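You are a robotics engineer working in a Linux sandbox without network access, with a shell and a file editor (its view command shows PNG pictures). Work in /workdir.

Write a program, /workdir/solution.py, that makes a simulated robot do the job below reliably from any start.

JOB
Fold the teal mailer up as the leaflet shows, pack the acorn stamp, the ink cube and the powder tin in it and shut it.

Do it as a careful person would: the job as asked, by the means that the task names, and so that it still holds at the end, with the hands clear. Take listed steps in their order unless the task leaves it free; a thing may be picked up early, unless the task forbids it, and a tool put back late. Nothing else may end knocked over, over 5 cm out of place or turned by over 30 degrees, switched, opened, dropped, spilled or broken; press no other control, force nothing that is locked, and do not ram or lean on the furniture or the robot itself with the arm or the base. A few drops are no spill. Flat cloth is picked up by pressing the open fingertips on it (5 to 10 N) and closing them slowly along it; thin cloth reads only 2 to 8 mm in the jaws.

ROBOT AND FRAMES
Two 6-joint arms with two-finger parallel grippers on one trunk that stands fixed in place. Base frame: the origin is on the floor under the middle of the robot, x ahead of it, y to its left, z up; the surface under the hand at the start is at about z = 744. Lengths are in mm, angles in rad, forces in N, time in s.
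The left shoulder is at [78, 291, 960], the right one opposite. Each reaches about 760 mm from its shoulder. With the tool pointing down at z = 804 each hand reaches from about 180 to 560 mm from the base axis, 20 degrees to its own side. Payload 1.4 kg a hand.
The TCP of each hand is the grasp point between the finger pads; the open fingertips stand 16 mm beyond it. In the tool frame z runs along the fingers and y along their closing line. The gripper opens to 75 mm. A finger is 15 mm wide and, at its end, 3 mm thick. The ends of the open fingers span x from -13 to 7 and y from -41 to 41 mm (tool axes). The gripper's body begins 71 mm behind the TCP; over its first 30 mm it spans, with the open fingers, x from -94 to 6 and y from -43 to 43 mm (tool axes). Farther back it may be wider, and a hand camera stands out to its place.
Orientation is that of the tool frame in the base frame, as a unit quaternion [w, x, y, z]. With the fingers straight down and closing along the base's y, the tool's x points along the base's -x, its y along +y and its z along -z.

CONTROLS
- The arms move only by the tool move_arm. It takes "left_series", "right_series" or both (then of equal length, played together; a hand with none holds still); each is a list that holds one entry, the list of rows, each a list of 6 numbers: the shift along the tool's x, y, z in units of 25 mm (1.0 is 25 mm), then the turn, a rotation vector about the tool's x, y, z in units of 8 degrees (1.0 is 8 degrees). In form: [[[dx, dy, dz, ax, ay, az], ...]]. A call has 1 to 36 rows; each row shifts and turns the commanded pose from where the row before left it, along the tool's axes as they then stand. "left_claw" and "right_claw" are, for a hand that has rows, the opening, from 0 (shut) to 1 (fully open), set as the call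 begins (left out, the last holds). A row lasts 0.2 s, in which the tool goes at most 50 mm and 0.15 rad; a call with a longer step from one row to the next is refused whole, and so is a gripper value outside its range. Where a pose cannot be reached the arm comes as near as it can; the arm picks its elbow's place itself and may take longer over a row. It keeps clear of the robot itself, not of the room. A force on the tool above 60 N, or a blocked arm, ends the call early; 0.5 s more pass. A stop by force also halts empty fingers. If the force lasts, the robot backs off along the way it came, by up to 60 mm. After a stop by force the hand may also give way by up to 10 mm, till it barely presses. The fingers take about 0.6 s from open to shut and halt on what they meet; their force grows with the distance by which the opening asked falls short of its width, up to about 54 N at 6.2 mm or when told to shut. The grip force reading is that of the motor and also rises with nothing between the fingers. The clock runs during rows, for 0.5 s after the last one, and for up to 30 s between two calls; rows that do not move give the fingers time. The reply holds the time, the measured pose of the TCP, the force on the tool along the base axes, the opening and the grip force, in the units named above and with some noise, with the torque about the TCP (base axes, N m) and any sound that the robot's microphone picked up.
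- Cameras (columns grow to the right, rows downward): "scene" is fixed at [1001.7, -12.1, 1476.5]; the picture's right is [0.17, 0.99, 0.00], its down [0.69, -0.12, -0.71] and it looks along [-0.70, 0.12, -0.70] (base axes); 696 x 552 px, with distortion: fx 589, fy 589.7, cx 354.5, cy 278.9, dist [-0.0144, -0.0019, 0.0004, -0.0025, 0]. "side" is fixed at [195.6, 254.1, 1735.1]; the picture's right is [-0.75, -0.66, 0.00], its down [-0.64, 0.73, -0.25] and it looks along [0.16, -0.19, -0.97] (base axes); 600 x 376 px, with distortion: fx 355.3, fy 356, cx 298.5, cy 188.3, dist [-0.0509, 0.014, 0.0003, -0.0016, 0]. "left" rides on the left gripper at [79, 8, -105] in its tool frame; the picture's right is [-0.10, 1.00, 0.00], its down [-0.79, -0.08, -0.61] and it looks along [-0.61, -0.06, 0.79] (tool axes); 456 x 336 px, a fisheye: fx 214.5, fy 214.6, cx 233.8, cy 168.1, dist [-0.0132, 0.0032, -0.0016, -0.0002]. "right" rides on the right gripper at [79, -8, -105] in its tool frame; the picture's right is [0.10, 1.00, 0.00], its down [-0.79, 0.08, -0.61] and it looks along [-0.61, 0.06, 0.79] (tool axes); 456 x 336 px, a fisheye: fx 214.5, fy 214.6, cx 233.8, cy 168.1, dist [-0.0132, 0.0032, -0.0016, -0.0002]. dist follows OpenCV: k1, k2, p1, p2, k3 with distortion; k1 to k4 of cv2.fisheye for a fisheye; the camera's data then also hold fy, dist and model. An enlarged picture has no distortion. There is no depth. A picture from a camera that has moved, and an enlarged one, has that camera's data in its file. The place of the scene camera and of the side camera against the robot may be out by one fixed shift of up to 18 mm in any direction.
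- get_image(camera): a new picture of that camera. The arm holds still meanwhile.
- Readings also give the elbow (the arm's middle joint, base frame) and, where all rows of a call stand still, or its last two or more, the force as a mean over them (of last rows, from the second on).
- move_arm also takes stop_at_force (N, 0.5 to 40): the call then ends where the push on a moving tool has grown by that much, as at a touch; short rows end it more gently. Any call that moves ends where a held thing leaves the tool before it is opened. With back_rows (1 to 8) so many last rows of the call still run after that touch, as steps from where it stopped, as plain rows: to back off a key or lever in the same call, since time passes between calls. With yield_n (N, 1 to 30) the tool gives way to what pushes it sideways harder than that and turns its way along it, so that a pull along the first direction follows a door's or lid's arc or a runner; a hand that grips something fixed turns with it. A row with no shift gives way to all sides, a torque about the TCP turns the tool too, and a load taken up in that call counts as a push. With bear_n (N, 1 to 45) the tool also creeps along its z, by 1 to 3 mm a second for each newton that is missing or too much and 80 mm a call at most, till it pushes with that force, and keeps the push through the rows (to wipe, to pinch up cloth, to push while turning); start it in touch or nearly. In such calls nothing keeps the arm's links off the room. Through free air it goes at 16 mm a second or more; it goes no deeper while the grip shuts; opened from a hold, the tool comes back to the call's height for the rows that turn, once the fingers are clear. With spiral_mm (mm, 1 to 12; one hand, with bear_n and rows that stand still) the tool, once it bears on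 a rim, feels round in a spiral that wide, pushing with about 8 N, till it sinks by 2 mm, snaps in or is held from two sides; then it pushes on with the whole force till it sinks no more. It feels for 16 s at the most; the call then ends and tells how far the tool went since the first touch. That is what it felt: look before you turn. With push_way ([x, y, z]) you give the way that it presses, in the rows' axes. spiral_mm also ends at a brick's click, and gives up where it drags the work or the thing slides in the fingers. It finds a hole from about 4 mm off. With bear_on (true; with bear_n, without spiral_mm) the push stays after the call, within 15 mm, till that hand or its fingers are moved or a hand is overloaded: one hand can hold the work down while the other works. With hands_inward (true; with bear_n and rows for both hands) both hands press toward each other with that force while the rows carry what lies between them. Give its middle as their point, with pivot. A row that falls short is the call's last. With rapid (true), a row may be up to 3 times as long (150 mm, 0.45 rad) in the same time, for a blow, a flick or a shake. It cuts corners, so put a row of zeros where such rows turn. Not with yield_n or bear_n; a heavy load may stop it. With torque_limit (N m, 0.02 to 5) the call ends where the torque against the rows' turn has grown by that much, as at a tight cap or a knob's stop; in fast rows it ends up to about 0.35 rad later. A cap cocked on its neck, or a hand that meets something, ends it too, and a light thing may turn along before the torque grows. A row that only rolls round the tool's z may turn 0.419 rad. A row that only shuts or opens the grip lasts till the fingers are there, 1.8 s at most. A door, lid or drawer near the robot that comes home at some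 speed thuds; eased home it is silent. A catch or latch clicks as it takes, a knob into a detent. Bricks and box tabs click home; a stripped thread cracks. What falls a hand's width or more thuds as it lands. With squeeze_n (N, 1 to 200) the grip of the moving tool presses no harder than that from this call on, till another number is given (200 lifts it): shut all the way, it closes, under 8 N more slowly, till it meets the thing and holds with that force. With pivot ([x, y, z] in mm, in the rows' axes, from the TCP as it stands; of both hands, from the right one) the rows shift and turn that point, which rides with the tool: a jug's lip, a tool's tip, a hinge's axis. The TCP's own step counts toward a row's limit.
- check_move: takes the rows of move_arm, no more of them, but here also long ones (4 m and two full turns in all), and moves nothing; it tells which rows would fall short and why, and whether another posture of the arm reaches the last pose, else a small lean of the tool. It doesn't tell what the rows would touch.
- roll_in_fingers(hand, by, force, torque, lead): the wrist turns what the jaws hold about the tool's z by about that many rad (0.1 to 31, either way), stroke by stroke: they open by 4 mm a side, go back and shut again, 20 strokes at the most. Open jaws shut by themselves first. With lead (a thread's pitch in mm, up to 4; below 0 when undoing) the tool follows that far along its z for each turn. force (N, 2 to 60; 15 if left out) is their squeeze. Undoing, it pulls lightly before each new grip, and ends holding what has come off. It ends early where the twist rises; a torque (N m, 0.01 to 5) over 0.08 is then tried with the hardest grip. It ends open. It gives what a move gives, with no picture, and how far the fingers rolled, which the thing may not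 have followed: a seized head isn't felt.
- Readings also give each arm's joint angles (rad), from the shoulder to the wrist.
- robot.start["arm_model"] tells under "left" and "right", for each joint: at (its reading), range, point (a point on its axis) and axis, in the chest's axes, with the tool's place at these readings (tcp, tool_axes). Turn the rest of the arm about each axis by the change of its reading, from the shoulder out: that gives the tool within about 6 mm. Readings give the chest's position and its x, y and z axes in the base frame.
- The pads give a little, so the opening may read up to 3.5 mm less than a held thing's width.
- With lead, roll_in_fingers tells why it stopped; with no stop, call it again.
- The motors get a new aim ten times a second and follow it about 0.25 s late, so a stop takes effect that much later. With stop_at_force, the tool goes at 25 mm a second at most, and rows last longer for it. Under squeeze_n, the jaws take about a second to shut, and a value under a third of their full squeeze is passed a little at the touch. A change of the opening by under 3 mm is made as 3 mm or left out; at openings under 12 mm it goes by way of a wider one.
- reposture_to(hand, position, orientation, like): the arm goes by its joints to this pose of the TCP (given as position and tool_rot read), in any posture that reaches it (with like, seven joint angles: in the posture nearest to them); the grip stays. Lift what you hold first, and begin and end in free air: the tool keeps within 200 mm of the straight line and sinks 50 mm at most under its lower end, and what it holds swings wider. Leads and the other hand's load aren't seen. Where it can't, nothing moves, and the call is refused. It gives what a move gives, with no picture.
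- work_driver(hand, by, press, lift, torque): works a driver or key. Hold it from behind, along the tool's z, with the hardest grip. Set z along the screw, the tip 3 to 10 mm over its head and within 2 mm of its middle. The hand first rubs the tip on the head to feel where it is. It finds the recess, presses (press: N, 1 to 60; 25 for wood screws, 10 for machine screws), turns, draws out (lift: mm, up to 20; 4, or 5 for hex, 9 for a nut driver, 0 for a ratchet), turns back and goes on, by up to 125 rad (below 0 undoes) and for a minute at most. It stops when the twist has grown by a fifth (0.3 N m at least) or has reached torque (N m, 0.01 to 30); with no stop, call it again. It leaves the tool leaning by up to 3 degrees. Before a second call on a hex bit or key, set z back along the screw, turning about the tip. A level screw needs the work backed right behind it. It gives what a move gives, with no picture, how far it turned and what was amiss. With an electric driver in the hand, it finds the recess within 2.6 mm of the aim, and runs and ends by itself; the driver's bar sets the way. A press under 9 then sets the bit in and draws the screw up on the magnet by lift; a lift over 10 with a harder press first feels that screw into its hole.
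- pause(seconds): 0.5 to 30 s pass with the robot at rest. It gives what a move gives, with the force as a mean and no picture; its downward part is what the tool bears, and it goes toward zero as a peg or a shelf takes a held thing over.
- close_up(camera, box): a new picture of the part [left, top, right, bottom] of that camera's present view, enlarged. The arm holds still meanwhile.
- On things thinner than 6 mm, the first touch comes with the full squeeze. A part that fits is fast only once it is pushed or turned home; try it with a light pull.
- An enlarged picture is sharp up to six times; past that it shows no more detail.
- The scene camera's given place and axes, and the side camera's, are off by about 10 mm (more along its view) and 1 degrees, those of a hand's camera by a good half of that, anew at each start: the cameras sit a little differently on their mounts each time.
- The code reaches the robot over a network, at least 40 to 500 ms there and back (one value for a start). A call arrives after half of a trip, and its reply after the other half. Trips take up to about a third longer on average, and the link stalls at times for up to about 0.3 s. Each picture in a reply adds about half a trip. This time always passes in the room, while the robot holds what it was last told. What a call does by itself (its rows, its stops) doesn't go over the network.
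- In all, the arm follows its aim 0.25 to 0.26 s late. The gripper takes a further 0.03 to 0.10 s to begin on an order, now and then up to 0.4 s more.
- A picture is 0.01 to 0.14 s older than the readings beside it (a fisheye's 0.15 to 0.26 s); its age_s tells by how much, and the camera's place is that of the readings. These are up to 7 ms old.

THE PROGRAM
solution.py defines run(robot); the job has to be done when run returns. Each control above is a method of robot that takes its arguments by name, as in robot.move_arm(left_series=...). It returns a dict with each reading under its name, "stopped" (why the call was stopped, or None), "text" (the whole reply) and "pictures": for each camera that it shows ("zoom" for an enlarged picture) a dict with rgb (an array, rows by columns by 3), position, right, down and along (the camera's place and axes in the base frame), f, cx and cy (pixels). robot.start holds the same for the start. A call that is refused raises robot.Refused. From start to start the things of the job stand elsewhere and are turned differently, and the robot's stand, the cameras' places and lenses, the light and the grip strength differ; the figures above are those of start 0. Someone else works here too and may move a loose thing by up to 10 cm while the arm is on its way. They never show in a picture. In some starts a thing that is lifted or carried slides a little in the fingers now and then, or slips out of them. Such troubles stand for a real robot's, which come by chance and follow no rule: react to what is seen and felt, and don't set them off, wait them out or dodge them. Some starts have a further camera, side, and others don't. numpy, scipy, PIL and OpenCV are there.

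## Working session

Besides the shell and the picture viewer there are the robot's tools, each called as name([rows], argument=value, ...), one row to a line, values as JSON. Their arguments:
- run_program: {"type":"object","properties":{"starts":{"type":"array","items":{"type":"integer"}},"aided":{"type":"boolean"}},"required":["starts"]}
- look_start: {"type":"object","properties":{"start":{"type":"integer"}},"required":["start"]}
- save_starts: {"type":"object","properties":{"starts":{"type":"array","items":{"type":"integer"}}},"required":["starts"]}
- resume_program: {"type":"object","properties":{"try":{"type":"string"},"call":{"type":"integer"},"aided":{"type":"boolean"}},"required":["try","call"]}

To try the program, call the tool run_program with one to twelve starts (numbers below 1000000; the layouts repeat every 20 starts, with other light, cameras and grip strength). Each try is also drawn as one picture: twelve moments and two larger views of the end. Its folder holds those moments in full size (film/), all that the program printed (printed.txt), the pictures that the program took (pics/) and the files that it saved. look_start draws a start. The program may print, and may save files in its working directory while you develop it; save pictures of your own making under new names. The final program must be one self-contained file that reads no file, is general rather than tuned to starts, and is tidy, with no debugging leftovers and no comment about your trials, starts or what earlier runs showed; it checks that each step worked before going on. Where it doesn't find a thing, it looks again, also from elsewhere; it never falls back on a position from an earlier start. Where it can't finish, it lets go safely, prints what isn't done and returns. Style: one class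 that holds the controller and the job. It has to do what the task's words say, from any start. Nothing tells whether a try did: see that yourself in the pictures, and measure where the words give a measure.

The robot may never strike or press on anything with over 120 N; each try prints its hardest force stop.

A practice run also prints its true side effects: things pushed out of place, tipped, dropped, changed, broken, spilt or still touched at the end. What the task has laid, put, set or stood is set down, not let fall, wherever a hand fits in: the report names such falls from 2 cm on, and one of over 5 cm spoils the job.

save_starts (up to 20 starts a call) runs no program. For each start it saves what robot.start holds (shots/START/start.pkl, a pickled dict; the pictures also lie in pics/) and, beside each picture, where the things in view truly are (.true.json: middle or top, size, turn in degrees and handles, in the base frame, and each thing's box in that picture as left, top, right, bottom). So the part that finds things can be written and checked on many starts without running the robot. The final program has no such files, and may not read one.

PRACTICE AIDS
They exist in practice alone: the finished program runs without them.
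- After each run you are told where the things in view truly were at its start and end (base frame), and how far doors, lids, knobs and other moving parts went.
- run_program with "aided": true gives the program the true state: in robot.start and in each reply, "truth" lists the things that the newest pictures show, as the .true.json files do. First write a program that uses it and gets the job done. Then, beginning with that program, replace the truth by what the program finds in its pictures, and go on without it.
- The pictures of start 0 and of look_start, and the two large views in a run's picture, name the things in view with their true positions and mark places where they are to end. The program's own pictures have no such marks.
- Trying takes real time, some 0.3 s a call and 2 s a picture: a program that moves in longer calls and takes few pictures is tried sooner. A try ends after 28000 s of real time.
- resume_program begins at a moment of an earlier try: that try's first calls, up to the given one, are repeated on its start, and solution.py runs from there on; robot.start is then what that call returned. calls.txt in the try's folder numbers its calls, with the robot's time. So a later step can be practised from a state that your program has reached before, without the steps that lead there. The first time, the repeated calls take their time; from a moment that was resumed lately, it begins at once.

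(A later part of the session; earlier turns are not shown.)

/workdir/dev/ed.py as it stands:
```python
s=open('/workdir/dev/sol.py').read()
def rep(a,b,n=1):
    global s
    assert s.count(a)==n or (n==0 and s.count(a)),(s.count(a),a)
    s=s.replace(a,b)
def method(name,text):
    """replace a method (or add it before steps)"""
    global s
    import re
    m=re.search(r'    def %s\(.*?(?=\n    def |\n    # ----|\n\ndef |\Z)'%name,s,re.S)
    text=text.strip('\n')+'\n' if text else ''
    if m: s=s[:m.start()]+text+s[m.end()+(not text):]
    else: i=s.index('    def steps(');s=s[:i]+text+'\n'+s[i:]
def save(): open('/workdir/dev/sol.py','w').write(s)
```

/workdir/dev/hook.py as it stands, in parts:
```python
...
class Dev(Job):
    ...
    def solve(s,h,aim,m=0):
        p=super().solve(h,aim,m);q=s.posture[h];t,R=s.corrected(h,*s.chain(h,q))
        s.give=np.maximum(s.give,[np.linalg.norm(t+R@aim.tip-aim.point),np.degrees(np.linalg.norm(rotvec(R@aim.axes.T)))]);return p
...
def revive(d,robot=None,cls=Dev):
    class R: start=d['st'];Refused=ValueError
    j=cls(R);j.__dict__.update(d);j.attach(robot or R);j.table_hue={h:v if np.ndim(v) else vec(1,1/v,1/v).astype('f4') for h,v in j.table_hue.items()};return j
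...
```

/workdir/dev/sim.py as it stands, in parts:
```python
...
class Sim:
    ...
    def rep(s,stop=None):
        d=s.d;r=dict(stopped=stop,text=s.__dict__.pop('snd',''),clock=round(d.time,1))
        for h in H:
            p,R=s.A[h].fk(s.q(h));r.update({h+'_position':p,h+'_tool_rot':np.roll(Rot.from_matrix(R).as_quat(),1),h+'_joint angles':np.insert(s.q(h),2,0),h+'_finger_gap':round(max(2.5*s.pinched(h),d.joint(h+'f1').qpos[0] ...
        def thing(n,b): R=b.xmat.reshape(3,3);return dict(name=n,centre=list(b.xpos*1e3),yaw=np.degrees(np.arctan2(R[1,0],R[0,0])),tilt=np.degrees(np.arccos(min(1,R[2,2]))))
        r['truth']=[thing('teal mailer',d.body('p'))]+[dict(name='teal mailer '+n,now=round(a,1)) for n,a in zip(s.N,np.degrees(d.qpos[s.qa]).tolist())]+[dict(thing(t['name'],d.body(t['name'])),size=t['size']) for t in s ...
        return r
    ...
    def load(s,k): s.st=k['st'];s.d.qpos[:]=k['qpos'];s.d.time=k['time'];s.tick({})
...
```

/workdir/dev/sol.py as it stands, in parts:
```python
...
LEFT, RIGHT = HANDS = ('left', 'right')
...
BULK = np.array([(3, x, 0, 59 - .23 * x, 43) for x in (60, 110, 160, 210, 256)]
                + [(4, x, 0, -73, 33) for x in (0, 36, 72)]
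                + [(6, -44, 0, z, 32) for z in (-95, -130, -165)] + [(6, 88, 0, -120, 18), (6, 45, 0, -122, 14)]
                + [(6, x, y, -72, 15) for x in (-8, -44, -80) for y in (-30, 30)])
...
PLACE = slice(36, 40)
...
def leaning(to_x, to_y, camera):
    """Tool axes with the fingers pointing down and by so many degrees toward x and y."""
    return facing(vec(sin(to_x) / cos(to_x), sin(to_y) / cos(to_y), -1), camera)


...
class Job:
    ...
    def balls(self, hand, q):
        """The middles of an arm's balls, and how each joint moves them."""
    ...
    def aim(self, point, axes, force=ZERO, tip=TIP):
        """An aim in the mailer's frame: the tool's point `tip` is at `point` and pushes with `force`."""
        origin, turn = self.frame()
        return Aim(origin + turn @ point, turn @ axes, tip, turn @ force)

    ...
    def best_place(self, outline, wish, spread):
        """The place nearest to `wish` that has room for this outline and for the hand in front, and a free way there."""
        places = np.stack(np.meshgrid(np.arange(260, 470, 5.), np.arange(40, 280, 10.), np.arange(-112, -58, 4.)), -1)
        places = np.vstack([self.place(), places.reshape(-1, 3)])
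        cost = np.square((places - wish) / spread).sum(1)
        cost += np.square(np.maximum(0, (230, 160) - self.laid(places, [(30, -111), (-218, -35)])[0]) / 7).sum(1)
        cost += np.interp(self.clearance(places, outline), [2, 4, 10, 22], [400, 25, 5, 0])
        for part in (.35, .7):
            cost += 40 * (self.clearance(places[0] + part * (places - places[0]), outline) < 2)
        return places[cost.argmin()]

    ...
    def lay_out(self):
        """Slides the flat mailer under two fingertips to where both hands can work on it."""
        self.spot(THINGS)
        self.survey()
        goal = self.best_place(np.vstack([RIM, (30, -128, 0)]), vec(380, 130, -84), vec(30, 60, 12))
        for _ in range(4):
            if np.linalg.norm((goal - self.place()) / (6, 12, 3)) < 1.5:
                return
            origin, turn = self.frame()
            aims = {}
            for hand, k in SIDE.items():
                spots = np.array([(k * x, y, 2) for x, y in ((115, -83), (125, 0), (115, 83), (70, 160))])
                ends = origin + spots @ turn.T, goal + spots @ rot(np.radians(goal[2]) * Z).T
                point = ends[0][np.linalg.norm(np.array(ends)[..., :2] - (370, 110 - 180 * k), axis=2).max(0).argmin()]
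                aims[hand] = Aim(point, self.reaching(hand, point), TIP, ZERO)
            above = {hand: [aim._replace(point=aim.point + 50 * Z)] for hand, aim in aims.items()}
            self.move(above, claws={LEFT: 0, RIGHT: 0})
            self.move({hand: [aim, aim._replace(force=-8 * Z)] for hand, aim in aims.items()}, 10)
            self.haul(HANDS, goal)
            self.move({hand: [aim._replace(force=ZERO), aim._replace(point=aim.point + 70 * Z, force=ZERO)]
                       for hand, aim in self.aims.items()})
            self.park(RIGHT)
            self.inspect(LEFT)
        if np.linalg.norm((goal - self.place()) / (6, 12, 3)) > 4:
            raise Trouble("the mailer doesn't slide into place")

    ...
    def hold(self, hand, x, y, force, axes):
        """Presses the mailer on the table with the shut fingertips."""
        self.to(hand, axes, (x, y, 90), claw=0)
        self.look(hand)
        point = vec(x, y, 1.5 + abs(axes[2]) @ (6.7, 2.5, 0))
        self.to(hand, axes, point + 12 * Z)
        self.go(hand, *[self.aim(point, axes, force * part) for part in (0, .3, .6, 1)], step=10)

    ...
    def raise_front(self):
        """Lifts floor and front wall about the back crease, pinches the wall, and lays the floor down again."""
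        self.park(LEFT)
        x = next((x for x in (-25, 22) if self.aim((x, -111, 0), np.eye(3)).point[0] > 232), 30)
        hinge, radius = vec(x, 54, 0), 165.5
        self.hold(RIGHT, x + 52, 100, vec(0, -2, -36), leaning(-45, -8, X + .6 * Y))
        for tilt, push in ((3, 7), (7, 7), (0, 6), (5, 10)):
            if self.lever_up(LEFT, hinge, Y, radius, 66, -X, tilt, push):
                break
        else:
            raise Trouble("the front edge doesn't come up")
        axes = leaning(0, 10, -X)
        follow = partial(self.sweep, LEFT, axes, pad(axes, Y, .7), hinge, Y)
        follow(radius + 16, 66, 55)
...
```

```bash
cd /workdir/dev && python - <<'E'
from ed import *
rep("""        x = next((x for x in (-25, 22) if self.aim((x, -111, 0), np.eye(3)).point[0] > 232), 30)
""","""        x = -25 if 232 < self.aim((-25, -111, 0), np.eye(3)).point[0] < 300 else 25
""")
rep("(30, -128, 0)","(25, -119, 0), (-25, -119, 0)")
rep("[(30, -111), (-218, -35)]","[(25, -111), (-218, -35)]")
rep("self.hold(RIGHT, x + 52, 100,","self.hold(RIGHT, x + 56, 100,")
save()
E
grep -n "ARM" sim.py dry.py | head -5; for p in 445,170,-88 445,220,-80 ; do echo "--- $p"; STAY=1 MU=.25 ./s -p $p -t 2 | grep -E "GIVE|\{|FAIL|STOP|OK|Err|tilt=6" | cut -c1-150; done
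```

```text
sim.py:115:            if dd.min()<15: s.warn.add('!ARM%d-%d'%np.unravel_index(dd.argmin(),dd.shape))
--- 445,170,-88
 846 R 83 98 5 e 2 -2 -1 F -1 5 36 g2 |  {Rpad-/bw:32 Rpad+/bw:5}
 808 L 25 -110 -1 e 0 1 0 F 0 -8 1 g53 |  {Lpad+/fw:2 Lpad-/table:3 Lpad-/fw:7}
 813 L 23 -11 151 e -2 2 1 F -2 -8 5 g53 | bw=64 X=480 Z=786 tilt=65
 860 L 28 1 133 e 3 1 2 F 0 -6 1 g53 | fw=3 bw=68 X=484 Y=176 Z=788 tilt=69 {Lpad-/fw:3}
 866 L 28 5 130 e 3 -1 -1 F 4 2 4 g3 | fw=9 bw=66 X=479 Y=174 tilt=67 {Lpad-/fw:48 Lpad+/fw:46 Lfin-/fw:18}
 869 L 27 -31 100 e 2 3 2 F 2 2 4 g3 | fw=44 bw=39 X=459 Z=772 tilt=40 {Lfin+/fw:13}
 878 R 240 -21 150 e 0 -1 0 F 1 3 0 g0 |  {Lfin+/fw:18}
OK to 2 call 30 clock 63.2
--- 445,220,-80
 846 GIVE 0 16 | 
 846 GIVE 0 16 | 
 846 R 82 98 5 e 1 -2 -2 F 2 -1 29 g2 GIVE 5 16 |  {Rpad-/bw:27 Rpad+/bw:2}
 808 L 25 -110 -1 e 0 1 0 F 0 -8 1 g53 |  {Lpad+/fw:2 Lpad-/table:5 Lpad-/fw:7}
 813 L 32 9 147 e 7 22 -3 F -1 -3 -1 g52 | fw=0 bw=19 X=451 Y=226 Z=755 tilt=20 {Rbody/row:3}
 807 L 27 -122 8 e 2 0 1 F 2 -1 3 g52 | bw=6 X=449 Z=743 tilt=6 {Lpad+/fw:1}
 808 L 24 -112 -1 e -1 0 0 F 0 -9 2 g53 | bw=2 Y=228 Z=739 yaw=-84 tilt=2 {Lpad-/table:5 Lpad-/fw:7}
 813 L 25 -13 144 e 0 1 -6 F -2 -7 -4 g53 | fw=28 bw=52 l=3 rlw=2 rbe=3 X=480 Y=234 Z=788 yaw=-88 tilt=55 {Rbody/row:6}
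 859 L 24 -116 28 e -1 0 1 F -1 0 2 g52 | bw=15 Z=751 tilt=15 {Lpad+/fw:0}
 860 L 26 -8 128 e 1 -8 -3 F 0 -7 -4 g53 | fw=28 bw=54 l=3 row=-2 X=485 Y=240 Z=784 yaw=-91 tilt=56 {Lpad-/fw:4 Rbody/row:5}
 866 L 29 -11 125 e 4 -17 -6 F 0 -7 -3 g3 | X=479 Y=237 Z=782 yaw=-88 {Lpad-/fw:51 Lpad+/fw:50}
 870 R 81 96 7 e 0 -1 1 F 2 -7 1 g0 GIVE 0 16 | fw=45 rbe=1 X=467 Y=241 Z=773 yaw=-82 {Lfin-/fw:15 Lfin+/fw:12}
 870 GIVE 0 16 | 
 871 GIVE 0 13 | 
 875 L 26 -67 28 e 1 1 0 F 1 1 -1 g4 | fw=61 X=380 {Lfin-/fw:19}
OK to 2 call 36 clock 78.4
```

run_program(starts=[46,42,51,44], aided=true)

```text
start 46: the program ran to its end; ended at 901 s after 433 calls; force stops 0; side effects: none; picture: runs/068_start46/film.png
truly, at the start (base frame, mm): teal mailer middle [382.0, 157.0, 745.0], turned -80.0 degrees; acorn stamp middle [527.0, -157.0, 762.0], turned 38.0 degrees; teal mailer inside top [386.0, 157.0, 746.0], turned -80.0 degrees; ink cube middle [573.0, -222.0, 761.0], turned 24.0 degrees; powder tin middle [609.0, -293.0, 760.0], turned 42.0 degrees; teal mailer front wall middle [301.0, 143.0, 745.0], turned to 0.0 degrees (shut 90.0, open 0.0); teal mailer right front ear middle [321.0, 29.0, 745.0], turned to -0.0 degrees (shut 90.0, open 0.0); teal mailer right outer wall middle [403.0, 33.0, 745.0], turned to -0.0 degrees (shut 90.0, open 0.0); teal mailer left front ear middle [282.0, 258.0, 745.0], turned to -0.0 degrees (shut 90.0, open 0.0); teal mailer right wall top middle [408.0, 1.0, 745.0], turned to 0.0 degrees (shut 90.0, open 0.0); teal mailer right inner wall middle [414.0, -30.0, 745.0], turned to 0.0 degrees (shut 90.0, open 0.0); teal mailer left outer wall middle [362.0, 280.0, 745.0], turned to -0.0 degrees (shut 90.0, open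 0.0); teal mailer back wall middle [464.0, 170.0, 745.0], turned to -0.0 degrees (shut 90.0, open 0.0); teal mailer right back ear middle [482.0, 56.0, 745.0], turned to 0.0 degrees (shut 90.0, open 0.0); teal mailer left wall top middle [356.0, 312.0, 745.0], turned to 0.0 degrees (shut 90.0, open 0.0); teal mailer left inner wall middle [351.0, 343.0, 745.0], turned to 0.0 degrees (shut 90.0, open 0.0)
truly, at the end (base frame, mm): teal mailer middle [353.0, 148.0, 745.0], turned -102.0 degrees; acorn stamp middle [350.0, 96.0, 756.0], turned 77.0 degrees; teal mailer inside top [357.0, 148.0, 746.0], turned -102.0 degrees; ink cube middle [358.0, 144.0, 755.0], turned 79.0 degrees; powder tin middle [368.0, 191.0, 755.0], turned 120.0 degrees; teal mailer tuck flap middle [305.0, 158.0, 885.0], turned to -1.4 degrees (shut 90.0, open 0.0); teal mailer lid middle [365.0, 146.0, 836.0], turned to 50.4 degrees (shut 90.0, open 0.0); teal mailer right lid wing middle [335.0, 71.0, 820.0], turned to 103.5 degrees (shut 90.0, open 0.0); teal mailer right wall top middle [334.0, 58.0, 803.0], turned to 94.7 degrees (shut 90.0, open 0.0); teal mailer left lid wing middle [368.0, 232.0, 820.0], turned to 87.8 degrees (shut 90.0, open 0.0); teal mailer left wall top middle [372.0, 239.0, 803.0], turned to 94.7 degrees (shut 90.0, open 0.0); teal mailer right inner wall middle [335.0, 61.0, 774.0], turned to 85.5 degrees (shut 90.0, open 0.0); teal mailer right outer wall middle [333.0, 54.0, 774.0], turned to 89.6 degrees (shut 90.0, open 0.0); teal mailer right front ear middle [304.0, 64.0, 773.0], turned to 89.5 degrees (shut 90.0, open 0.0); teal mailer right back ear middle [363.0, 52.0, 772.0], turned to 89.5 degrees (shut 90.0, open 0.0); teal mailer left front ear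 middle [342.0, 245.0, 773.0], turned to 89.5 degrees (shut 90.0, open 0.0)
truly, parts that move: teal mailer front wall turns from 90 (shut) to 0 (open) degrees: 0 at the start, 0 to 162.2 on the way, 89.9 at the end; teal mailer right front ear turns from 90 (shut) to 0 (open) degrees: -0 at the start, -78.9 to 169.7 on the way, 89.5 at the end; teal mailer right outer wall turns from 90 (shut) to 0 (open) degrees: -0 at the start, -0 to 90.4 on the way, 89.6 at the end; teal mailer left front ear turns from 90 (shut) to 0 (open) degrees: -0 at the start, -78.9 to 170.1 on the way, 89.5 at the end; teal mailer right wall top turns from 90 (shut) to 0 (open) degrees: 0 at the start, 0 to 152.9 on the way, 94.7 at the end; teal mailer right inner wall turns from 90 (shut) to 0 (open) degrees: 0 at the start, 0 to 110.5 on the way, 85.5 at the end; teal mailer left outer wall turns from 90 (shut) to 0 (open) degrees: -0 at the start, -0 to 90.1 on the way, 89.6 at the end; teal mailer back wall turns from 90 (shut) to 0 (open) degrees: -0 at the start, -0 to 162.4 on the way, 91.3 at the end
   fw=90 rfe=90 row=90 lfe=90 rwt=95 riw=86 low=90 bw=91 rbe=90 lwt=95 liw=85 lbe=90 l=50 llw=88 rlw=104 X=353 Y=148 Z=745 yaw=-102 Ax=51 Ay=8 Az=11 Ix=3 Iy=6 Iz=10 Px=-45 Py=6 Pz=10
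OK to 22 call 433 clock 900.5

start 42: the program ran to its end; ended at 87 s after 55 calls; force stops 1, the hardest at 63 N; side effects: so mailer front is still touched; so mailer left front ear is still touched; so mailer right back ear is still touched; picture: runs/068_start42/film.png
truly, at the start (base frame, mm): teal mailer middle [409.0, 196.0, 751.0], turned -127.0 degrees; acorn stamp middle [424.0, -181.0, 768.0], turned -108.0 degrees; teal mailer inside top [412.0, 193.0, 752.0], turned -127.0 degrees; ink cube middle [357.0, -155.0, 767.0], turned -122.0 degrees; powder tin middle [294.0, -119.0, 766.0], turned -104.0 degrees; stamp set parts board middle [358.0, -152.0, 753.0], turned -114.0 degrees; teal mailer right inner wall middle [294.0, 45.0, 751.0], turned to 0.0 degrees (shut 90.0, open 0.0); teal mailer right front ear middle [273.0, 153.0, 751.0], turned to -0.0 degrees (shut 90.0, open 0.0); teal mailer right wall top middle [313.0, 71.0, 751.0], turned to 0.0 degrees (shut 90.0, open 0.0); teal mailer right outer wall middle [333.0, 96.0, 751.0], turned to -0.0 degrees (shut 90.0, open 0.0); teal mailer right back ear middle [403.0, 54.0, 751.0], turned to 0.0 degrees (shut 90.0, open 0.0); teal mailer right lid wing middle [475.0, 11.0, 751.0], turned to 0.0 degrees (shut 90.0, open 0.0); teal mailer front wall middle [343.0, 246.0, 751.0], turned to 0.0 degrees (shut 90.0, open 0.0); teal mailer back wall middle [475.0, 145.0, 751.0], turned to -0.0 degrees (shut 90.0, open 0.0); teal mailer lid middle [539.0, 95.0, 751.0], turned to -0.0 degrees (shut 90.0, open 0.0); teal mailer left front ear middle [414.0, 337.0, 751.0], turned to -0.0 degrees (shut 90.0, open 0.0)
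truly, at the end (base frame, mm): teal mailer middle [376.0, 165.0, 751.0], turned -92.0 degrees; acorn stamp middle [424.0, -181.0, 768.0], turned -108.0 degrees; teal mailer inside top [380.0, 164.0, 752.0], turned -92.0 degrees; ink cube middle [357.0, -155.0, 767.0], turned -122.0 degrees; powder tin middle [294.0, -119.0, 766.0], turned -104.0 degrees; teal mailer right back ear middle [455.0, 46.0, 751.0], turned to -0.0 degrees (shut 90.0, open 0.0); teal mailer left front ear middle [298.0, 283.0, 751.0], turned to 0.0 degrees (shut 90.0, open 0.0); teal mailer right lid wing middle [539.0, 54.0, 751.0], turned to 0.0 degrees (shut 90.0, open 0.0); teal mailer right outer wall middle [373.0, 40.0, 751.0], turned to 0.0 degrees (shut 90.0, open 0.0); teal mailer front wall middle [294.0, 167.0, 751.0], turned to -0.0 degrees (shut 90.0, open 0.0); teal mailer right wall top middle [372.0, 7.0, 751.0], turned to 0.0 degrees (shut 90.0, open 0.0); teal mailer left outer wall middle [380.0, 289.0, 751.0], turned to 0.0 degrees (shut 90.0, open 0.0); teal mailer right inner wall middle [371.0, -25.0, 751.0], turned to 0.0 degrees (shut 90.0, open 0.0); teal mailer left wall top middle [381.0, 322.0, 751.0], turned to 0.0 degrees (shut 90.0, open 0.0); teal mailer back wall middle [460.0, 162.0, 751.0], turned to -0.0 degrees (shut 90.0, open 0.0); teal mailer left inner wall middle [381.0, 354.0, 751.0], turned to -0.0 degrees (shut 90.0, open 0.0)
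truly, parts that move: teal mailer right inner wall turns from 90 (shut) to 0 (open) degrees: 0 at the start, 0 to 0 on the way, 0 at the end; teal mailer right front ear turns from 90 (shut) to 0 (open) degrees: -0 at the start, -0 to -0 on the way, -0 at the end; teal mailer right wall top turns from 90 (shut) to 0 (open) degrees: 0 at the start, 0 to 0 on the way, 0 at the end; teal mailer right outer wall turns from 90 (shut) to 0 (open) degrees: -0 at the start, -0 to -0 on the way, 0 at the end; teal mailer right back ear turns from 90 (shut) to 0 (open) degrees: 0 at the start, -0.1 to 0 on the way, -0 at the end; teal mailer right lid wing turns from 90 (shut) to 0 (open) degrees: 0 at the start, 0 to 0 on the way, 0 at the end; teal mailer front wall turns from 90 (shut) to 0 (open) degrees: 0 at the start, 0 to 0 on the way, -0 at the end; teal mailer back wall turns from 90 (shut) to 0 (open) degrees: -0 at the start, -0 to -0 on the way, -0 at the end
 743#54 L 22 -130 -1 e -56 42 -3 F -2 3 19 g0 R 90 131 -1 e 86 -67 -3 F 3 1 18 g0 GIVE 5 12 | 
FAILED 1 lay the mailer out stopped in row 20 (right hand): the force on the tool passed its limit at 63 N (the readings are from after the stop); the commanded pose is now the measured one

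start 51: the program ran to its end; ended at 728 s after 435 calls; force stops 0; side effects: none; picture: runs/068_start51/film.png
truly, at the start (base frame, mm): teal mailer middle [501.0, 138.0, 737.0], turned -60.0 degrees; acorn stamp middle [486.0, -150.0, 754.0], turned -37.0 degrees; teal mailer inside top [505.0, 140.0, 739.0], turned -60.0 degrees; ink cube middle [439.0, -206.0, 753.0], turned -51.0 degrees; powder tin middle [383.0, -255.0, 753.0], turned -33.0 degrees; stamp set parts board middle [436.0, -204.0, 740.0], turned -43.0 degrees; teal mailer left front ear middle [373.0, 199.0, 737.0], turned to -0.0 degrees (shut 90.0, open 0.0); teal mailer front wall middle [429.0, 97.0, 737.0], turned to 0.0 degrees (shut 90.0, open 0.0); teal mailer left outer wall middle [440.0, 247.0, 737.0], turned to -0.0 degrees (shut 90.0, open 0.0); teal mailer right front ear middle [488.0, -3.0, 737.0], turned to -0.0 degrees (shut 90.0, open 0.0); teal mailer left wall top middle [424.0, 275.0, 737.0], turned to 0.0 degrees (shut 90.0, open 0.0); teal mailer left inner wall middle [408.0, 303.0, 737.0], turned to 0.0 degrees (shut 90.0, open 0.0); teal mailer right inner wall middle [595.0, -26.0, 737.0], turned to 0.0 degrees (shut 90.0, open 0.0); teal mailer right wall top middle [579.0, 1.0, 737.0], turned to 0.0 degrees (shut 90.0, open 0.0); teal mailer left back ear middle [515.0, 279.0, 737.0], turned to 0.0 degrees (shut 90.0, open 0.0); teal mailer right outer wall middle [563.0, 29.0, 737.0], turned to -0.0 degrees (shut 90.0, open 0.0)
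truly, at the end (base frame, mm): teal mailer middle [409.0, 128.0, 737.0], turned -105.0 degrees; acorn stamp middle [418.0, 174.0, 749.0], turned -15.0 degrees; teal mailer inside top [413.0, 127.0, 739.0], turned -105.0 degrees; ink cube middle [406.0, 127.0, 747.0], turned -14.0 degrees; powder tin middle [395.0, 79.0, 748.0], turned 32.0 degrees; teal mailer tuck flap middle [352.0, 143.0, 847.0], turned to 48.1 degrees (shut 90.0, open 0.0); teal mailer lid middle [418.0, 125.0, 824.0], turned to 54.9 degrees (shut 90.0, open 0.0); teal mailer right lid wing middle [386.0, 51.0, 808.0], turned to 102.5 degrees (shut 90.0, open 0.0); teal mailer front wall middle [358.0, 142.0, 766.0], turned to 90.9 degrees (shut 90.0, open 0.0); teal mailer right wall top middle [385.0, 38.0, 796.0], turned to 82.5 degrees (shut 90.0, open 0.0); teal mailer right front ear middle [356.0, 46.0, 764.0], turned to 89.5 degrees (shut 90.0, open 0.0); teal mailer right inner wall middle [386.0, 42.0, 768.0], turned to 96.7 degrees (shut 90.0, open 0.0); teal mailer right outer wall middle [384.0, 35.0, 766.0], turned to 89.6 degrees (shut 90.0, open 0.0); teal mailer left lid wing middle [428.0, 211.0, 807.0], turned to 88.0 degrees (shut 90.0, open 0.0); teal mailer left wall top middle [433.0, 217.0, 796.0], turned to 81.2 degrees (shut 90.0, open 0.0); teal mailer right back ear middle [414.0, 31.0, 764.0], turned to 89.5 degrees (shut 90.0, open 0.0)
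truly, parts that move: teal mailer left front ear turns from 90 (shut) to 0 (open) degrees: -0 at the start, -78.9 to 172 on the way, 89.5 at the end; teal mailer front wall turns from 90 (shut) to 0 (open) degrees: 0 at the start, 0 to 162.2 on the way, 90.9 at the end; teal mailer left outer wall turns from 90 (shut) to 0 (open) degrees: -0 at the start, -0.1 to 90.4 on the way, 89.6 at the end; teal mailer right front ear turns from 90 (shut) to 0 (open) degrees: -0 at the start, -78.9 to 169 on the way, 89.5 at the end; teal mailer left wall top turns from 90 (shut) to 0 (open) degrees: 0 at the start, 0 to 140.4 on the way, 81.2 at the end; teal mailer left inner wall turns from 90 (shut) to 0 (open) degrees: 0 at the start, 0 to 109.9 on the way, 98 at the end; teal mailer right inner wall turns from 90 (shut) to 0 (open) degrees: 0 at the start, 0 to 108.7 on the way, 96.7 at the end; teal mailer right wall top turns from 90 (shut) to 0 (open) degrees: 0 at the start, 0 to 100.4 on the way, 82.5 at the end
   lfe=90 fw=91 low=90 rfe=90 lwt=81 liw=98 riw=97 rwt=82 lbe=90 row=90 bw=91 llw=88 l=55 rbe=90 tf=48 rlw=102 X=409 Y=128 Z=737 yaw=-105 Ax=-47 Ay=-3 Az=12 Ix=2 Iy=-3 Iz=10 Px=51 Pz=11
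OK to 22 call 435 clock 728.1

start 44: the program ran to its end; ended at 84 s after 59 calls; force stops 0; side effects: none; picture: runs/068_start44/film.png
truly, at the start (base frame, mm): teal mailer middle [251.0, 174.0, 749.0], turned -63.0 degrees; acorn stamp middle [490.0, -180.0, 766.0], turned -143.0 degrees; teal mailer inside top [255.0, 176.0, 750.0], turned -63.0 degrees; ink cube middle [449.0, -119.0, 764.0], turned -157.0 degrees; powder tin middle [418.0, -51.0, 765.0], turned -139.0 degrees; teal mailer right outer wall middle [308.0, 63.0, 749.0], turned to -0.0 degrees (shut 90.0, open 0.0); teal mailer right back ear middle [377.0, 108.0, 749.0], turned to 0.0 degrees (shut 90.0, open 0.0); teal mailer back wall middle [325.0, 212.0, 749.0], turned to -0.0 degrees (shut 90.0, open 0.0); teal mailer right inner wall middle [338.0, 6.0, 749.0], turned to 0.0 degrees (shut 90.0, open 0.0); teal mailer right wall top middle [323.0, 34.0, 749.0], turned to 0.0 degrees (shut 90.0, open 0.0); stamp set parts board middle [453.0, -116.0, 752.0], turned -149.0 degrees; teal mailer right front ear middle [232.0, 34.0, 749.0], turned to -0.0 degrees (shut 90.0, open 0.0); teal mailer front wall middle [178.0, 136.0, 749.0], turned to 0.0 degrees (shut 90.0, open 0.0); teal mailer right lid wing middle [446.0, 156.0, 749.0], turned to 0.0 degrees (shut 90.0, open 0.0); teal mailer lid middle [397.0, 250.0, 749.0], turned to -0.0 degrees (shut 90.0, open 0.0); teal mailer left back ear middle [271.0, 315.0, 749.0], turned to 0.0 degrees (shut 90.0, open 0.0)
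truly, at the end (base frame, mm): teal mailer middle [297.0, 201.0, 749.0], turned -60.0 degrees; acorn stamp middle [490.0, -180.0, 766.0], turned -143.0 degrees; teal mailer inside top [301.0, 203.0, 750.0], turned -60.0 degrees; ink cube middle [449.0, -119.0, 764.0], turned -157.0 degrees; powder tin middle [418.0, -51.0, 765.0], turned -139.0 degrees; teal mailer left outer wall middle [235.0, 309.0, 749.0], turned to 0.0 degrees (shut 90.0, open 0.0); teal mailer left wall top middle [219.0, 337.0, 749.0], turned to 0.0 degrees (shut 90.0, open 0.0); teal mailer left inner wall middle [203.0, 365.0, 749.0], turned to 0.0 degrees (shut 90.0, open 0.0); teal mailer left back ear middle [310.0, 342.0, 749.0], turned to 0.1 degrees (shut 90.0, open 0.0); teal mailer left front ear middle [169.0, 261.0, 749.0], turned to 0.0 degrees (shut 90.0, open 0.0); teal mailer back wall middle [369.0, 242.0, 749.0], turned to -0.0 degrees (shut 90.0, open 0.0); teal mailer front wall middle [226.0, 159.0, 749.0], turned to 0.0 degrees (shut 90.0, open 0.0); teal mailer left lid wing middle [388.0, 375.0, 749.0], turned to 0.0 degrees (shut 90.0, open 0.0); teal mailer lid middle [440.0, 283.0, 749.0], turned to -0.0 degrees (shut 90.0, open 0.0); teal mailer right outer wall middle [360.0, 92.0, 749.0], turned to -0.0 degrees (shut 90.0, open 0.0); teal mailer right back ear middle [426.0, 141.0, 749.0], turned to 0.0 degrees (shut 90.0, open 0.0)
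truly, parts that move: teal mailer right outer wall turns from 90 (shut) to 0 (open) degrees: -0 at the start, -0 to -0 on the way, -0 at the end; teal mailer right back ear turns from 90 (shut) to 0 (open) degrees: 0 at the start, 0 to 0 on the way, 0 at the end; teal mailer back wall turns from 90 (shut) to 0 (open) degrees: -0 at the start, -0 to -0 on the way, -0 at the end; teal mailer right inner wall turns from 90 (shut) to 0 (open) degrees: 0 at the start, 0 to 0 on the way, 0 at the end; teal mailer right wall top turns from 90 (shut) to 0 (open) degrees: 0 at the start, 0 to 0.3 on the way, 0.3 at the end; teal mailer right front ear turns from 90 (shut) to 0 (open) degrees: -0 at the start, -0 to -0 on the way, 0 at the end; teal mailer front wall turns from 90 (shut) to 0 (open) degrees: 0 at the start, 0 to 0 on the way, 0 at the end; teal mailer right lid wing turns from 90 (shut) to 0 (open) degrees: 0 at the start, 0 to 0 on the way, 0 at the end
 776#58 L -119 17 135 e 11 37 -15 F 0 1 0 g0 | 
FAILED 1 lay the mailer out left hand out of reach, approached as far as the arm can: row 1 (row 1: the arm would meet the robot's body; short by 13.0 mm and 0.035 rad)
```

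```bash
cd /workdir && W=140 dev/o 068_start46 18 | head -70; W=140 dev/o 068_start51 20 | head -40
```

```text
== 18 raise the lid, from call 357
 1232 look55 R 0.88  d 0 1 0 0 tip 1 -1 0 lt=88(95) li=92(85) rt=88(95) ri=92(86)
 1207 look56 R 0.81  d 1 -2 0 0 tip -3 -1 0 lt=88(95) li=92(85) rt=88(95) ri=92(86)
 1209#363 R 94 -11 28 F -1 0 1 g9 | Iy=3
 1235 look57 L 0.92  d 1 -1 0 -1 tip -1 -3 0 lt=88(95) li=92(85) rt=88(95) ri=92(86)
 1244#369 L -102 50 127 F -1 4 1 g60 | llw=3
 1245#370 L -70 49 125 F -2 2 0 g60 | l=-1 llw=1
 1246#371 L -71 48 124 F -2 1 6 g2 | llw=-1 X=383 Y=115
 1216#375 R 192 -44 100 F -3 2 -1 g23 | Iy=1
   fw=91 rfe=90 row=90 lfe=90 rwt=95 riw=86 low=90 bw=91 rbe=90 lwt=95 liw=85 lbe=90 l=-2 X=383 Y=115 Z=745 yaw=-82 Ax=50 Ay=3 Az=12 Ix=3 Iy
== 19 fold the right wing, from call 376
 1260 look58 R 0.85  d -1 0 0 0 tip 0 1 0 lt=88(95) li=92(85) rt=88(95) ri=92(86)
 1263#380 R 115 64 113 F 0 5 -1 g60 L -74 45 117 e -6 -9 -7 F 0 -2 26 g2 | rlw=20 X=378 Y=117 yaw=-85
 1263#381 R 109 53 113 F 1 7 -3 g60 L -73 45 118 e -5 -9 -6 F -2 -1 27 g2 | rlw=39
 1263#382 R 98 44 113 F 2 5 -2 g60 L -73 44 118 e -5 -10 -6 F -2 -1 25 g2 | llw=2 rlw=61
 1263#383 R 85 43 114 F 3 2 -2 g60 L -73 43 117 e -5 -11 -7 F -2 1 26 g2 | rlw=86
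 1263#384 R 74 48 115 F 3 -4 -1 g60 L -73 43 118 e -5 -11 -6 F -3 2 27 g2 | rlw=109 X=380 yaw=-83
 1263#385 R 61 64 116 F -1 2 -2 g60 L -73 43 117 e -5 -11 -7 F -2 4 26 g2 | llw=0 rlw=147 X=382 Y=115
 1263#386 R 56 72 115 F 4 -5 0 g45 L -73 43 117 e -5 -11 -7 F -1 5 25 g2 | rlw=172 X=384 yaw=-81
 1266#387 R 55 54 113 F 0 1 -1 g22 | rlw=160
 1266#388 R 55 50 113 F 2 1 0 g6 | rlw=172
 1266#389 R 55 49 113 F 2 1 0 g6 | X=382
 1269#390 R 56 41 105 F 2 1 20 g6 L -70 49 124 e -2 -5 0 F -2 -2 2 g2 | yaw=-83
   fw=91 rfe=90 row=90 lfe=90 rwt=95 riw=86 low=90 bw=91 rbe=90 lwt=95 liw=85 lbe=90 l=-3 rlw=172 X=380 Y=116 Z=745 yaw=-83 Ax=51 Ay=4 Az=11
== 20 fold the left wing, from call 393
 1283 look59 L 0.86  d -3 0 0 1 tip 2 6 0 lt=88(95) li=92(85) rt=88(95) ri=92(86)
 1284#396 L -121 77 115 F -2 5 0 g0 | Ay=2
 1285#397 L -68 14 119 F -2 -2 0 g0 | l=-6 llw=137 X=363 Y=112 yaw=-81 Ay=4
 1288#398 L -64 1 111 F -2 2 0 g0 R 55 21 106 e 1 -19 -5 F 4 -1 18 g6 | l=9 llw=141 X=365 Y=114
 1288#399 L -65 -9 99 F -1 1 0 g0 R 53 13 103 e -1 -15 -4 F 1 0 13 g6 | l=25 llw=139 X=370 Y=117
 1288#400 L -64 -16 86 F -2 0 1 g0 R 53 7 97 e -1 -11 -4 F 1 -2 10 g6 | l=38 llw=135 X=376 yaw=-83
 1290#401 L -132 2 94 F 2 0 -3 g0 | llw=87
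   fw=90 rfe=90 row=90 lfe=90 rwt=95 riw=86 low=90 bw=91 rbe=90 lwt=95 liw=85 lbe=90 l=38 llw=87 rlw=172 X=377 Y=118 Z=745 yaw=-83 Ax=50 Ay=
== 21 tuck the flap in, from call 403
 1304 look60 L 0.84  d -2 0 0 -2 tip 1 -2 0 lt=88(95) li=92(85) rt=88(95) ri=92(86)
 1308#406 L -30 -56 162 F 2 3 0 g75 R 58 23 99 e 4 5 -2 F 0 2 1 g6 | X=395 Y=116 yaw=-89
 1308#409 L -26 -28 113 F 0 3 0 g75 R 57 20 98 e 3 1 -2 F 1 -1 8 g6 | X=393
 1310#411 L -27 -3 107 F 1 3 1 g52 | X=390
 1310#412 L -28 -2 106 F 0 4 1 g45 | X=388 yaw=-87 Iy=2
 1311#413 R 55 20 100 F 2 -1 2 g6 | Y=118
 1312#414 R 55 19 100 F 1 0 1 g23 | rlw=156
 1313#415 R 136 21 102 F -1 1 -2 g23 | l=36 rlw=103 Y=116 yaw=-84 Py=5
 1314#416 R 195 35 111 F -1 -3 2 g23 | X=386 Ay=5 Iy=4
 1316#417 L -27 -13 97 F 1 3 3 g45 | l=46 X=384
 1316#418 L -28 -20 86 F 1 4 2 g45 | l=56 Y=114
 1316#419 L -28 -23 79 F -1 0 6 g45 | l=62
 1316#420 L -26 -23 74 F -1 0 5 g45 | l=66 tf=-4 X=387 Y=112
   fw=90 rfe=90 row=90 lfe=90 rwt=95 riw=86 low=90 bw=91 rbe=90 lwt=95 liw=85 lbe=90 l=66 llw=88 rlw=103 tf=-4 X=387 Y=112 Z=745 yaw=-83 Ax=
== 22 press the lid shut, from call 421
 1322#424 L -27 -32 83 F 2 1 -3 g49 | tf=-2 X=383
 1323#425 L -156 -51 156 F 2 2 0 g49 | l=63 X=387 Y=114 yaw=-88 Ix=2
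 1324#426 R 54 -20 73 F 2 -1 18 g0 | l=77 rlw=105
 1325#427 R 57 -22 69 F 1 -1 3 g0 | l=84 rlw=127 X=382 Y=108 Ay=8
 1325#428 R 60 -24 105 F -1 1 -1 g0 | l=54 rlw=104 X=372 Y=106 yaw=-93
 1326#429 R 0 -39 97 F -1 2 1 g0 | l=56 X=353 Y=149 yaw=-100
 1327#430 R -2 -42 66 F 1 -1 26 g0 | l=77 X=363 Y=154
 1328#431 R 0 -40 65 F -4 3 2 g0 | l=86 rlw=130 X=361 Y=148 Ax=52 Ix=4
 1328#432 R 1 -42 146 F 1 -1 -2 g0 | l=50 rlw=104 X=353 yaw=-102
   fw=90 rfe=90 row=90 lfe=90 rwt=95 riw=86 low=90 bw=91 rbe=90 lwt=95 liw=85 lbe=90 l=50 llw=88 rlw=104 X=353 Y=148 Z=745 yaw=-102 Ax=51 Ay
OK to 22 call 433 clock 900.5
== 20 fold the left wing, from call 391
 1283 look76 L 0.80  d -2 1 0 1 tip 1 4 0 lt=88(81) li=92(98) rt=88(82) ri=92(97)
 1285#395 L -65 14 121 F -1 -1 0 g0 | llw=134 X=387 Y=122 yaw=-94 Ay=-2 Iy=-2
 1288#396 L -63 -1 111 F -2 2 -1 g0 R 55 27 105 e 1 -12 -6 F 4 -1 17 g6 | l=12 X=389
 1288#397 L -63 -11 98 F -2 2 -2 g0 R 53 18 101 e -1 -11 -6 F 2 0 13 g6 | l=26 Y=125 yaw=-96
 1288#398 L -63 -18 86 F -1 -1 0 g0 R 53 9 95 e -1 -9 -5 F 1 0 9 g6 | l=39 X=391
 1290#399 L -131 3 96 F -1 3 -1 g0 | llw=87 Py=2
   lfe=90 fw=91 low=90 rfe=90 lwt=81 liw=98 riw=97 rwt=82 lbe=90 row=90 bw=91 llw=87 l=39 rbe=90 rlw=172 X=391 Y=126 Z=737 yaw=-97 Ax=-45 Ay
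== 21 tuck the flap in, from call 401
 1304 look77 L 0.88  d -3 0 0 -1 tip 0 1 0 lt=88(81) li=92(98) rt=88(82) ri=92(97)
 1308#404 L -26 -47 164 F 1 5 4 g75 R 57 22 97 e 3 4 -3 F -1 -1 2 g6 | l=41 tf=16 X=401 Y=122 yaw=-100
 1308#405 L -27 -53 148 F 2 4 5 g75 R 56 22 97 e 2 3 -4 F 2 -2 0 g6 | tf=35
 1308#406 L -29 -53 133 F -1 -3 3 g75 R 56 22 96 e 2 3 -4 F 1 -1 4 g6 | tf=53
 1308#407 L -30 -45 117 F 1 -6 3 g75 R 55 22 96 e 1 3 -5 F -2 2 6 g6 | tf=74 X=404 Iy=-2
 1310#408 L -27 -9 110 F 0 3 6 g60 | tf=88 X=407 Py=0
  STOP 409 stopped in row 1 (left hand): the held thing left the tool; the commanded pose is now the measured one
 1310#410 L -27 -7 109 F 1 -1 6 g52 | tf=95 Y=120 yaw=-102
 1310#411 L -26 -5 109 F -1 3 6 g44 | tf=105
 1311#412 R 56 22 98 F 2 -1 0 g6 | X=405
 1312#413 R 56 18 96 F 1 1 0 g22 | l=43 rlw=159
 1313#414 R 136 18 100 F -2 1 -4 g22 | l=45 tf=100 rlw=103 X=407 Py=-2
 1316#416 L -27 -18 94 F -1 4 0 g44 | l=57 tf=95
 1316#417 L -28 -26 82 F 0 2 1 g44 | l=66 tf=87
 1316#418 L -28 -31 75 F -1 1 2 g44 | l=72 tf=81
 1316#419 L -29 -34 67 F -1 0 4 g44 | llw=89 l=77 tf=75
   lfe=90 fw=90 low=90 rfe=90 lwt=81 liw=98 riw=97 rwt=82 lbe=90 row=90 bw=91 llw=89 l=77 rbe=90 tf=75 rlw=103 X=407 Y=121 Z=737 yaw=-102 Ax
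== 22 press the lid shut, from call 420
 1320#421 R 61 -23 111 F 3 -2 1 g0 | tf=73
 1322#423 L -27 -33 85 F 1 3 -1 g50 GIVE 2 8 | l=72 tf=62 X=410 Y=119
 1323#424 L -156 -53 156 F 2 -2 -1 g50 | tf=59
 1324#425 R 58 -27 63 F 1 0 13 g0 | l=87 tf=43
 1325#426 R 54 -25 68 F -1 1 2 g0 | tf=45
 1325#427 R 60 -26 104 F -1 1 -3 g0 | l=66
 1326#428 R 1 -40 95 F 6 -4 1 g0 | l=70 tf=47 X=408 Y=130 yaw=-106
  STOP 429 right hand out of reach, approached as far as the arm can: row 10 (row 10: the arm would meet the other arm; short by 5.0 mm and 
  STOP 430 right hand out of reach, approached as far as the arm can: row 1 (row 1: the arm would meet the other arm; short by 7.0 mm and 0.
 1327#431 R 8 -48 52 F 3 -2 29 g0 | l=87 tf=40 X=410 Px=52
  STOP 432 right hand out of reach, approached as far as the arm can: row 2 (row 2: the arm would meet the other arm; short by 12.0 mm and 0
 1328#433 R 3 -44 60 F 3 -2 24 g0 | tf=37
 1328#434 R 15 -48 125 F -4 1 0 g0 | l=55 tf=48 Y=128 Ax=-47
```

```bash
cd /workdir
sed -n '/^== 1/,$p' runs/068_start42/out.txt | cut -c1-150 | tail -14;  sed -n '/^== 1/,$p' runs/068_start44/out.txt | cut -c1-190 | tail -16
```

```text
 722#40 R 464 215 180 e 2 1 1 F 1 -2 -2 g0 | 
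 725#41 L 96 0 170 e -1 0 0 F 1 -6 -1 g0 GIVE 0 7 | 
 725#43 L 43 72 170 e 1 0 0 F 0 3 1 g0 | 
 725#45 L -63 -119 171 e 0 1 1 F -1 2 1 g0 | 
 725#47 L -117 -47 170 e 1 0 0 F -1 3 0 g0 | 
   place 408 198 -127 -> 385 160 -88 room [23.2]
 770#49 L -115 -81 53 e 0 2 1 F 1 0 0 g0 R 115 82 53 e 0 -1 1 F 5 -1 1 g0 | 
 771#50 L -115 -82 2 e 0 1 0 F 0 1 9 g0 R 117 82 1 e 2 -1 -1 F -2 -1 10 g0 | 
 735#51 L -28 -118 0 e -34 15 -2 F -8 0 12 g0 R 105 123 0 e 24 -18 -2 F 4 -3 14 g0 | X=388 Y=174 yaw=-105
 743#52 L 10 -128 0 e -24 15 -2 F -5 2 8 g0 R 94 133 0 e 31 -22 -2 F 6 -4 15 g0 | X=379 Y=167 yaw=-95
 743#53 L 25 -133 -1 e -29 22 -3 F -8 3 13 g0 R 88 137 -1 e 48 -35 -3 F 3 -4 22 g0 | X=377 Y=165 yaw=-92
  STOP 54 stopped in row 20 (right hand): the force on the tool passed its limit at 63 N (the readings are from after the stop); the commanded pose is
 743#54 L 22 -130 -1 e -56 42 -3 F -2 3 19 g0 R 90 131 -1 e 86 -67 -3 F 3 1 18 g0 GIVE 5 12 | 
FAILED 1 lay the mailer out stopped in row 20 (right hand): the force on the tool passed its limit at 63 N (the readings are from after the stop); the
 770#45 L -69 161 52 e 1 1 0 F 0 0 1 g0 R 125 0 53 e 0 0 1 F 4 -4 0 g0 | 
 771#46 L -70 161 3 e 0 1 1 F 1 1 16 g0 R 126 -3 0 e 1 -3 -2 F -2 2 6 g0 | 
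 735#47 L -77 180 4 e 2 -18 2 F 0 -5 9 g0 R 131 26 -1 e 5 -26 -3 F 3 -9 7 g0 | X=270 Y=181 yaw=-60
 743#48 L -80 196 4 e 1 -17 2 F 2 -4 8 g0 R 129 44 0 e 6 -26 -2 F -3 2 9 g0 | X=283 Y=189
 743#49 L -81 207 4 e 0 -20 2 F 0 -5 10 g0 R 128 59 -1 e 10 -29 -3 F 4 -8 9 g0 | X=292 Y=195
 743#50 L -83 217 5 e -2 -27 3 F 1 -7 8 g0 R 128 70 -5 e 17 -38 -7 F -1 1 29 g0 | X=298 Y=201
 744#51 L -80 212 3 e -1 14 1 F 0 5 17 g0 R 122 58 0 e -4 7 -2 F -4 6 6 g0 | 
 773#52 L -72 161 71 e -2 1 -1 F -1 1 -2 g0 R 125 -2 71 e 0 -2 -1 F 2 -1 -1 g0 | 
 775#53 R 434 -231 188 e 2 1 1 F -2 -1 -1 g0 | 
  STOP 54 left hand out of reach, approached as far as the arm can: row 6 (row 6: the arm would meet the robot's body; short by 11.0 mm and 0.035 rad)
  STOP 55 left hand out of reach, approached as far as the arm can: row 1 (row 1: the arm would meet the robot's body; short by 12.0 mm and 0.035 rad)
  STOP 56 left hand out of reach, approached as far as the arm can: row 1 (row 1: the arm would meet the robot's body; short by 13.0 mm and 0.035 rad)
  STOP 57 left hand out of reach, approached as far as the arm can: row 1 (row 1: the arm would meet the robot's body; short by 13.0 mm and 0.035 rad)
  STOP 58 left hand out of reach, approached as far as the arm can: row 1 (row 1: the arm would meet the robot's body; short by 13.0 mm and 0.035 rad)
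 776#58 L -119 17 135 e 11 37 -15 F 0 1 0 g0 | 
FAILED 1 lay the mailer out left hand out of reach, approached as far as the arm can: row 1 (row 1: the arm would meet the robot's body; short by 13.0 mm and 0.035 rad)
```

```bash
cd /workdir/dev && cat > t_w.py <<'E'
from hook import *
np.set_printoptions(precision=0)
j=revive(pickle.load(open(glob.glob('/workdir/runs/068_start44/ck_*')[0],'rb')))
j.estimate[PLACE]=297,201,749,np.radians(-60)
h=LEFT;j.posture[h]=j.arms[h]['at'];j.wound[RIGHT]=j.arms[RIGHT]['at']-[1,0,0,0,0,0];c,C=j.solve(h,j.aim((-119,17,135),leaning(20,10,-Y)))
print(j.arms[h]['point'][:3],c);print(np.c_[j.balls(h,j.posture[h])[0],BULK[:,4]][[0,4,5,7,8,10,11,12]])
E
python t_w.py
```

```text
[[  60.  300.  919.]
 [  77.  290.  960.]
 [ 133.  258. 1216.]] [251. 318. 899.]
[[  72.  305. 1236.   43.]
 [ 229.  374. 1131.   43.]
 [ 239.  379. 1061.   33.]
 [ 303.  407. 1075.   33.]
 [ 260.  363.  994.   32.]
 [ 239.  378. 1059.   32.]
 [ 143.  297.  999.   18.]
 [ 178.  321. 1007.   14.]]
```

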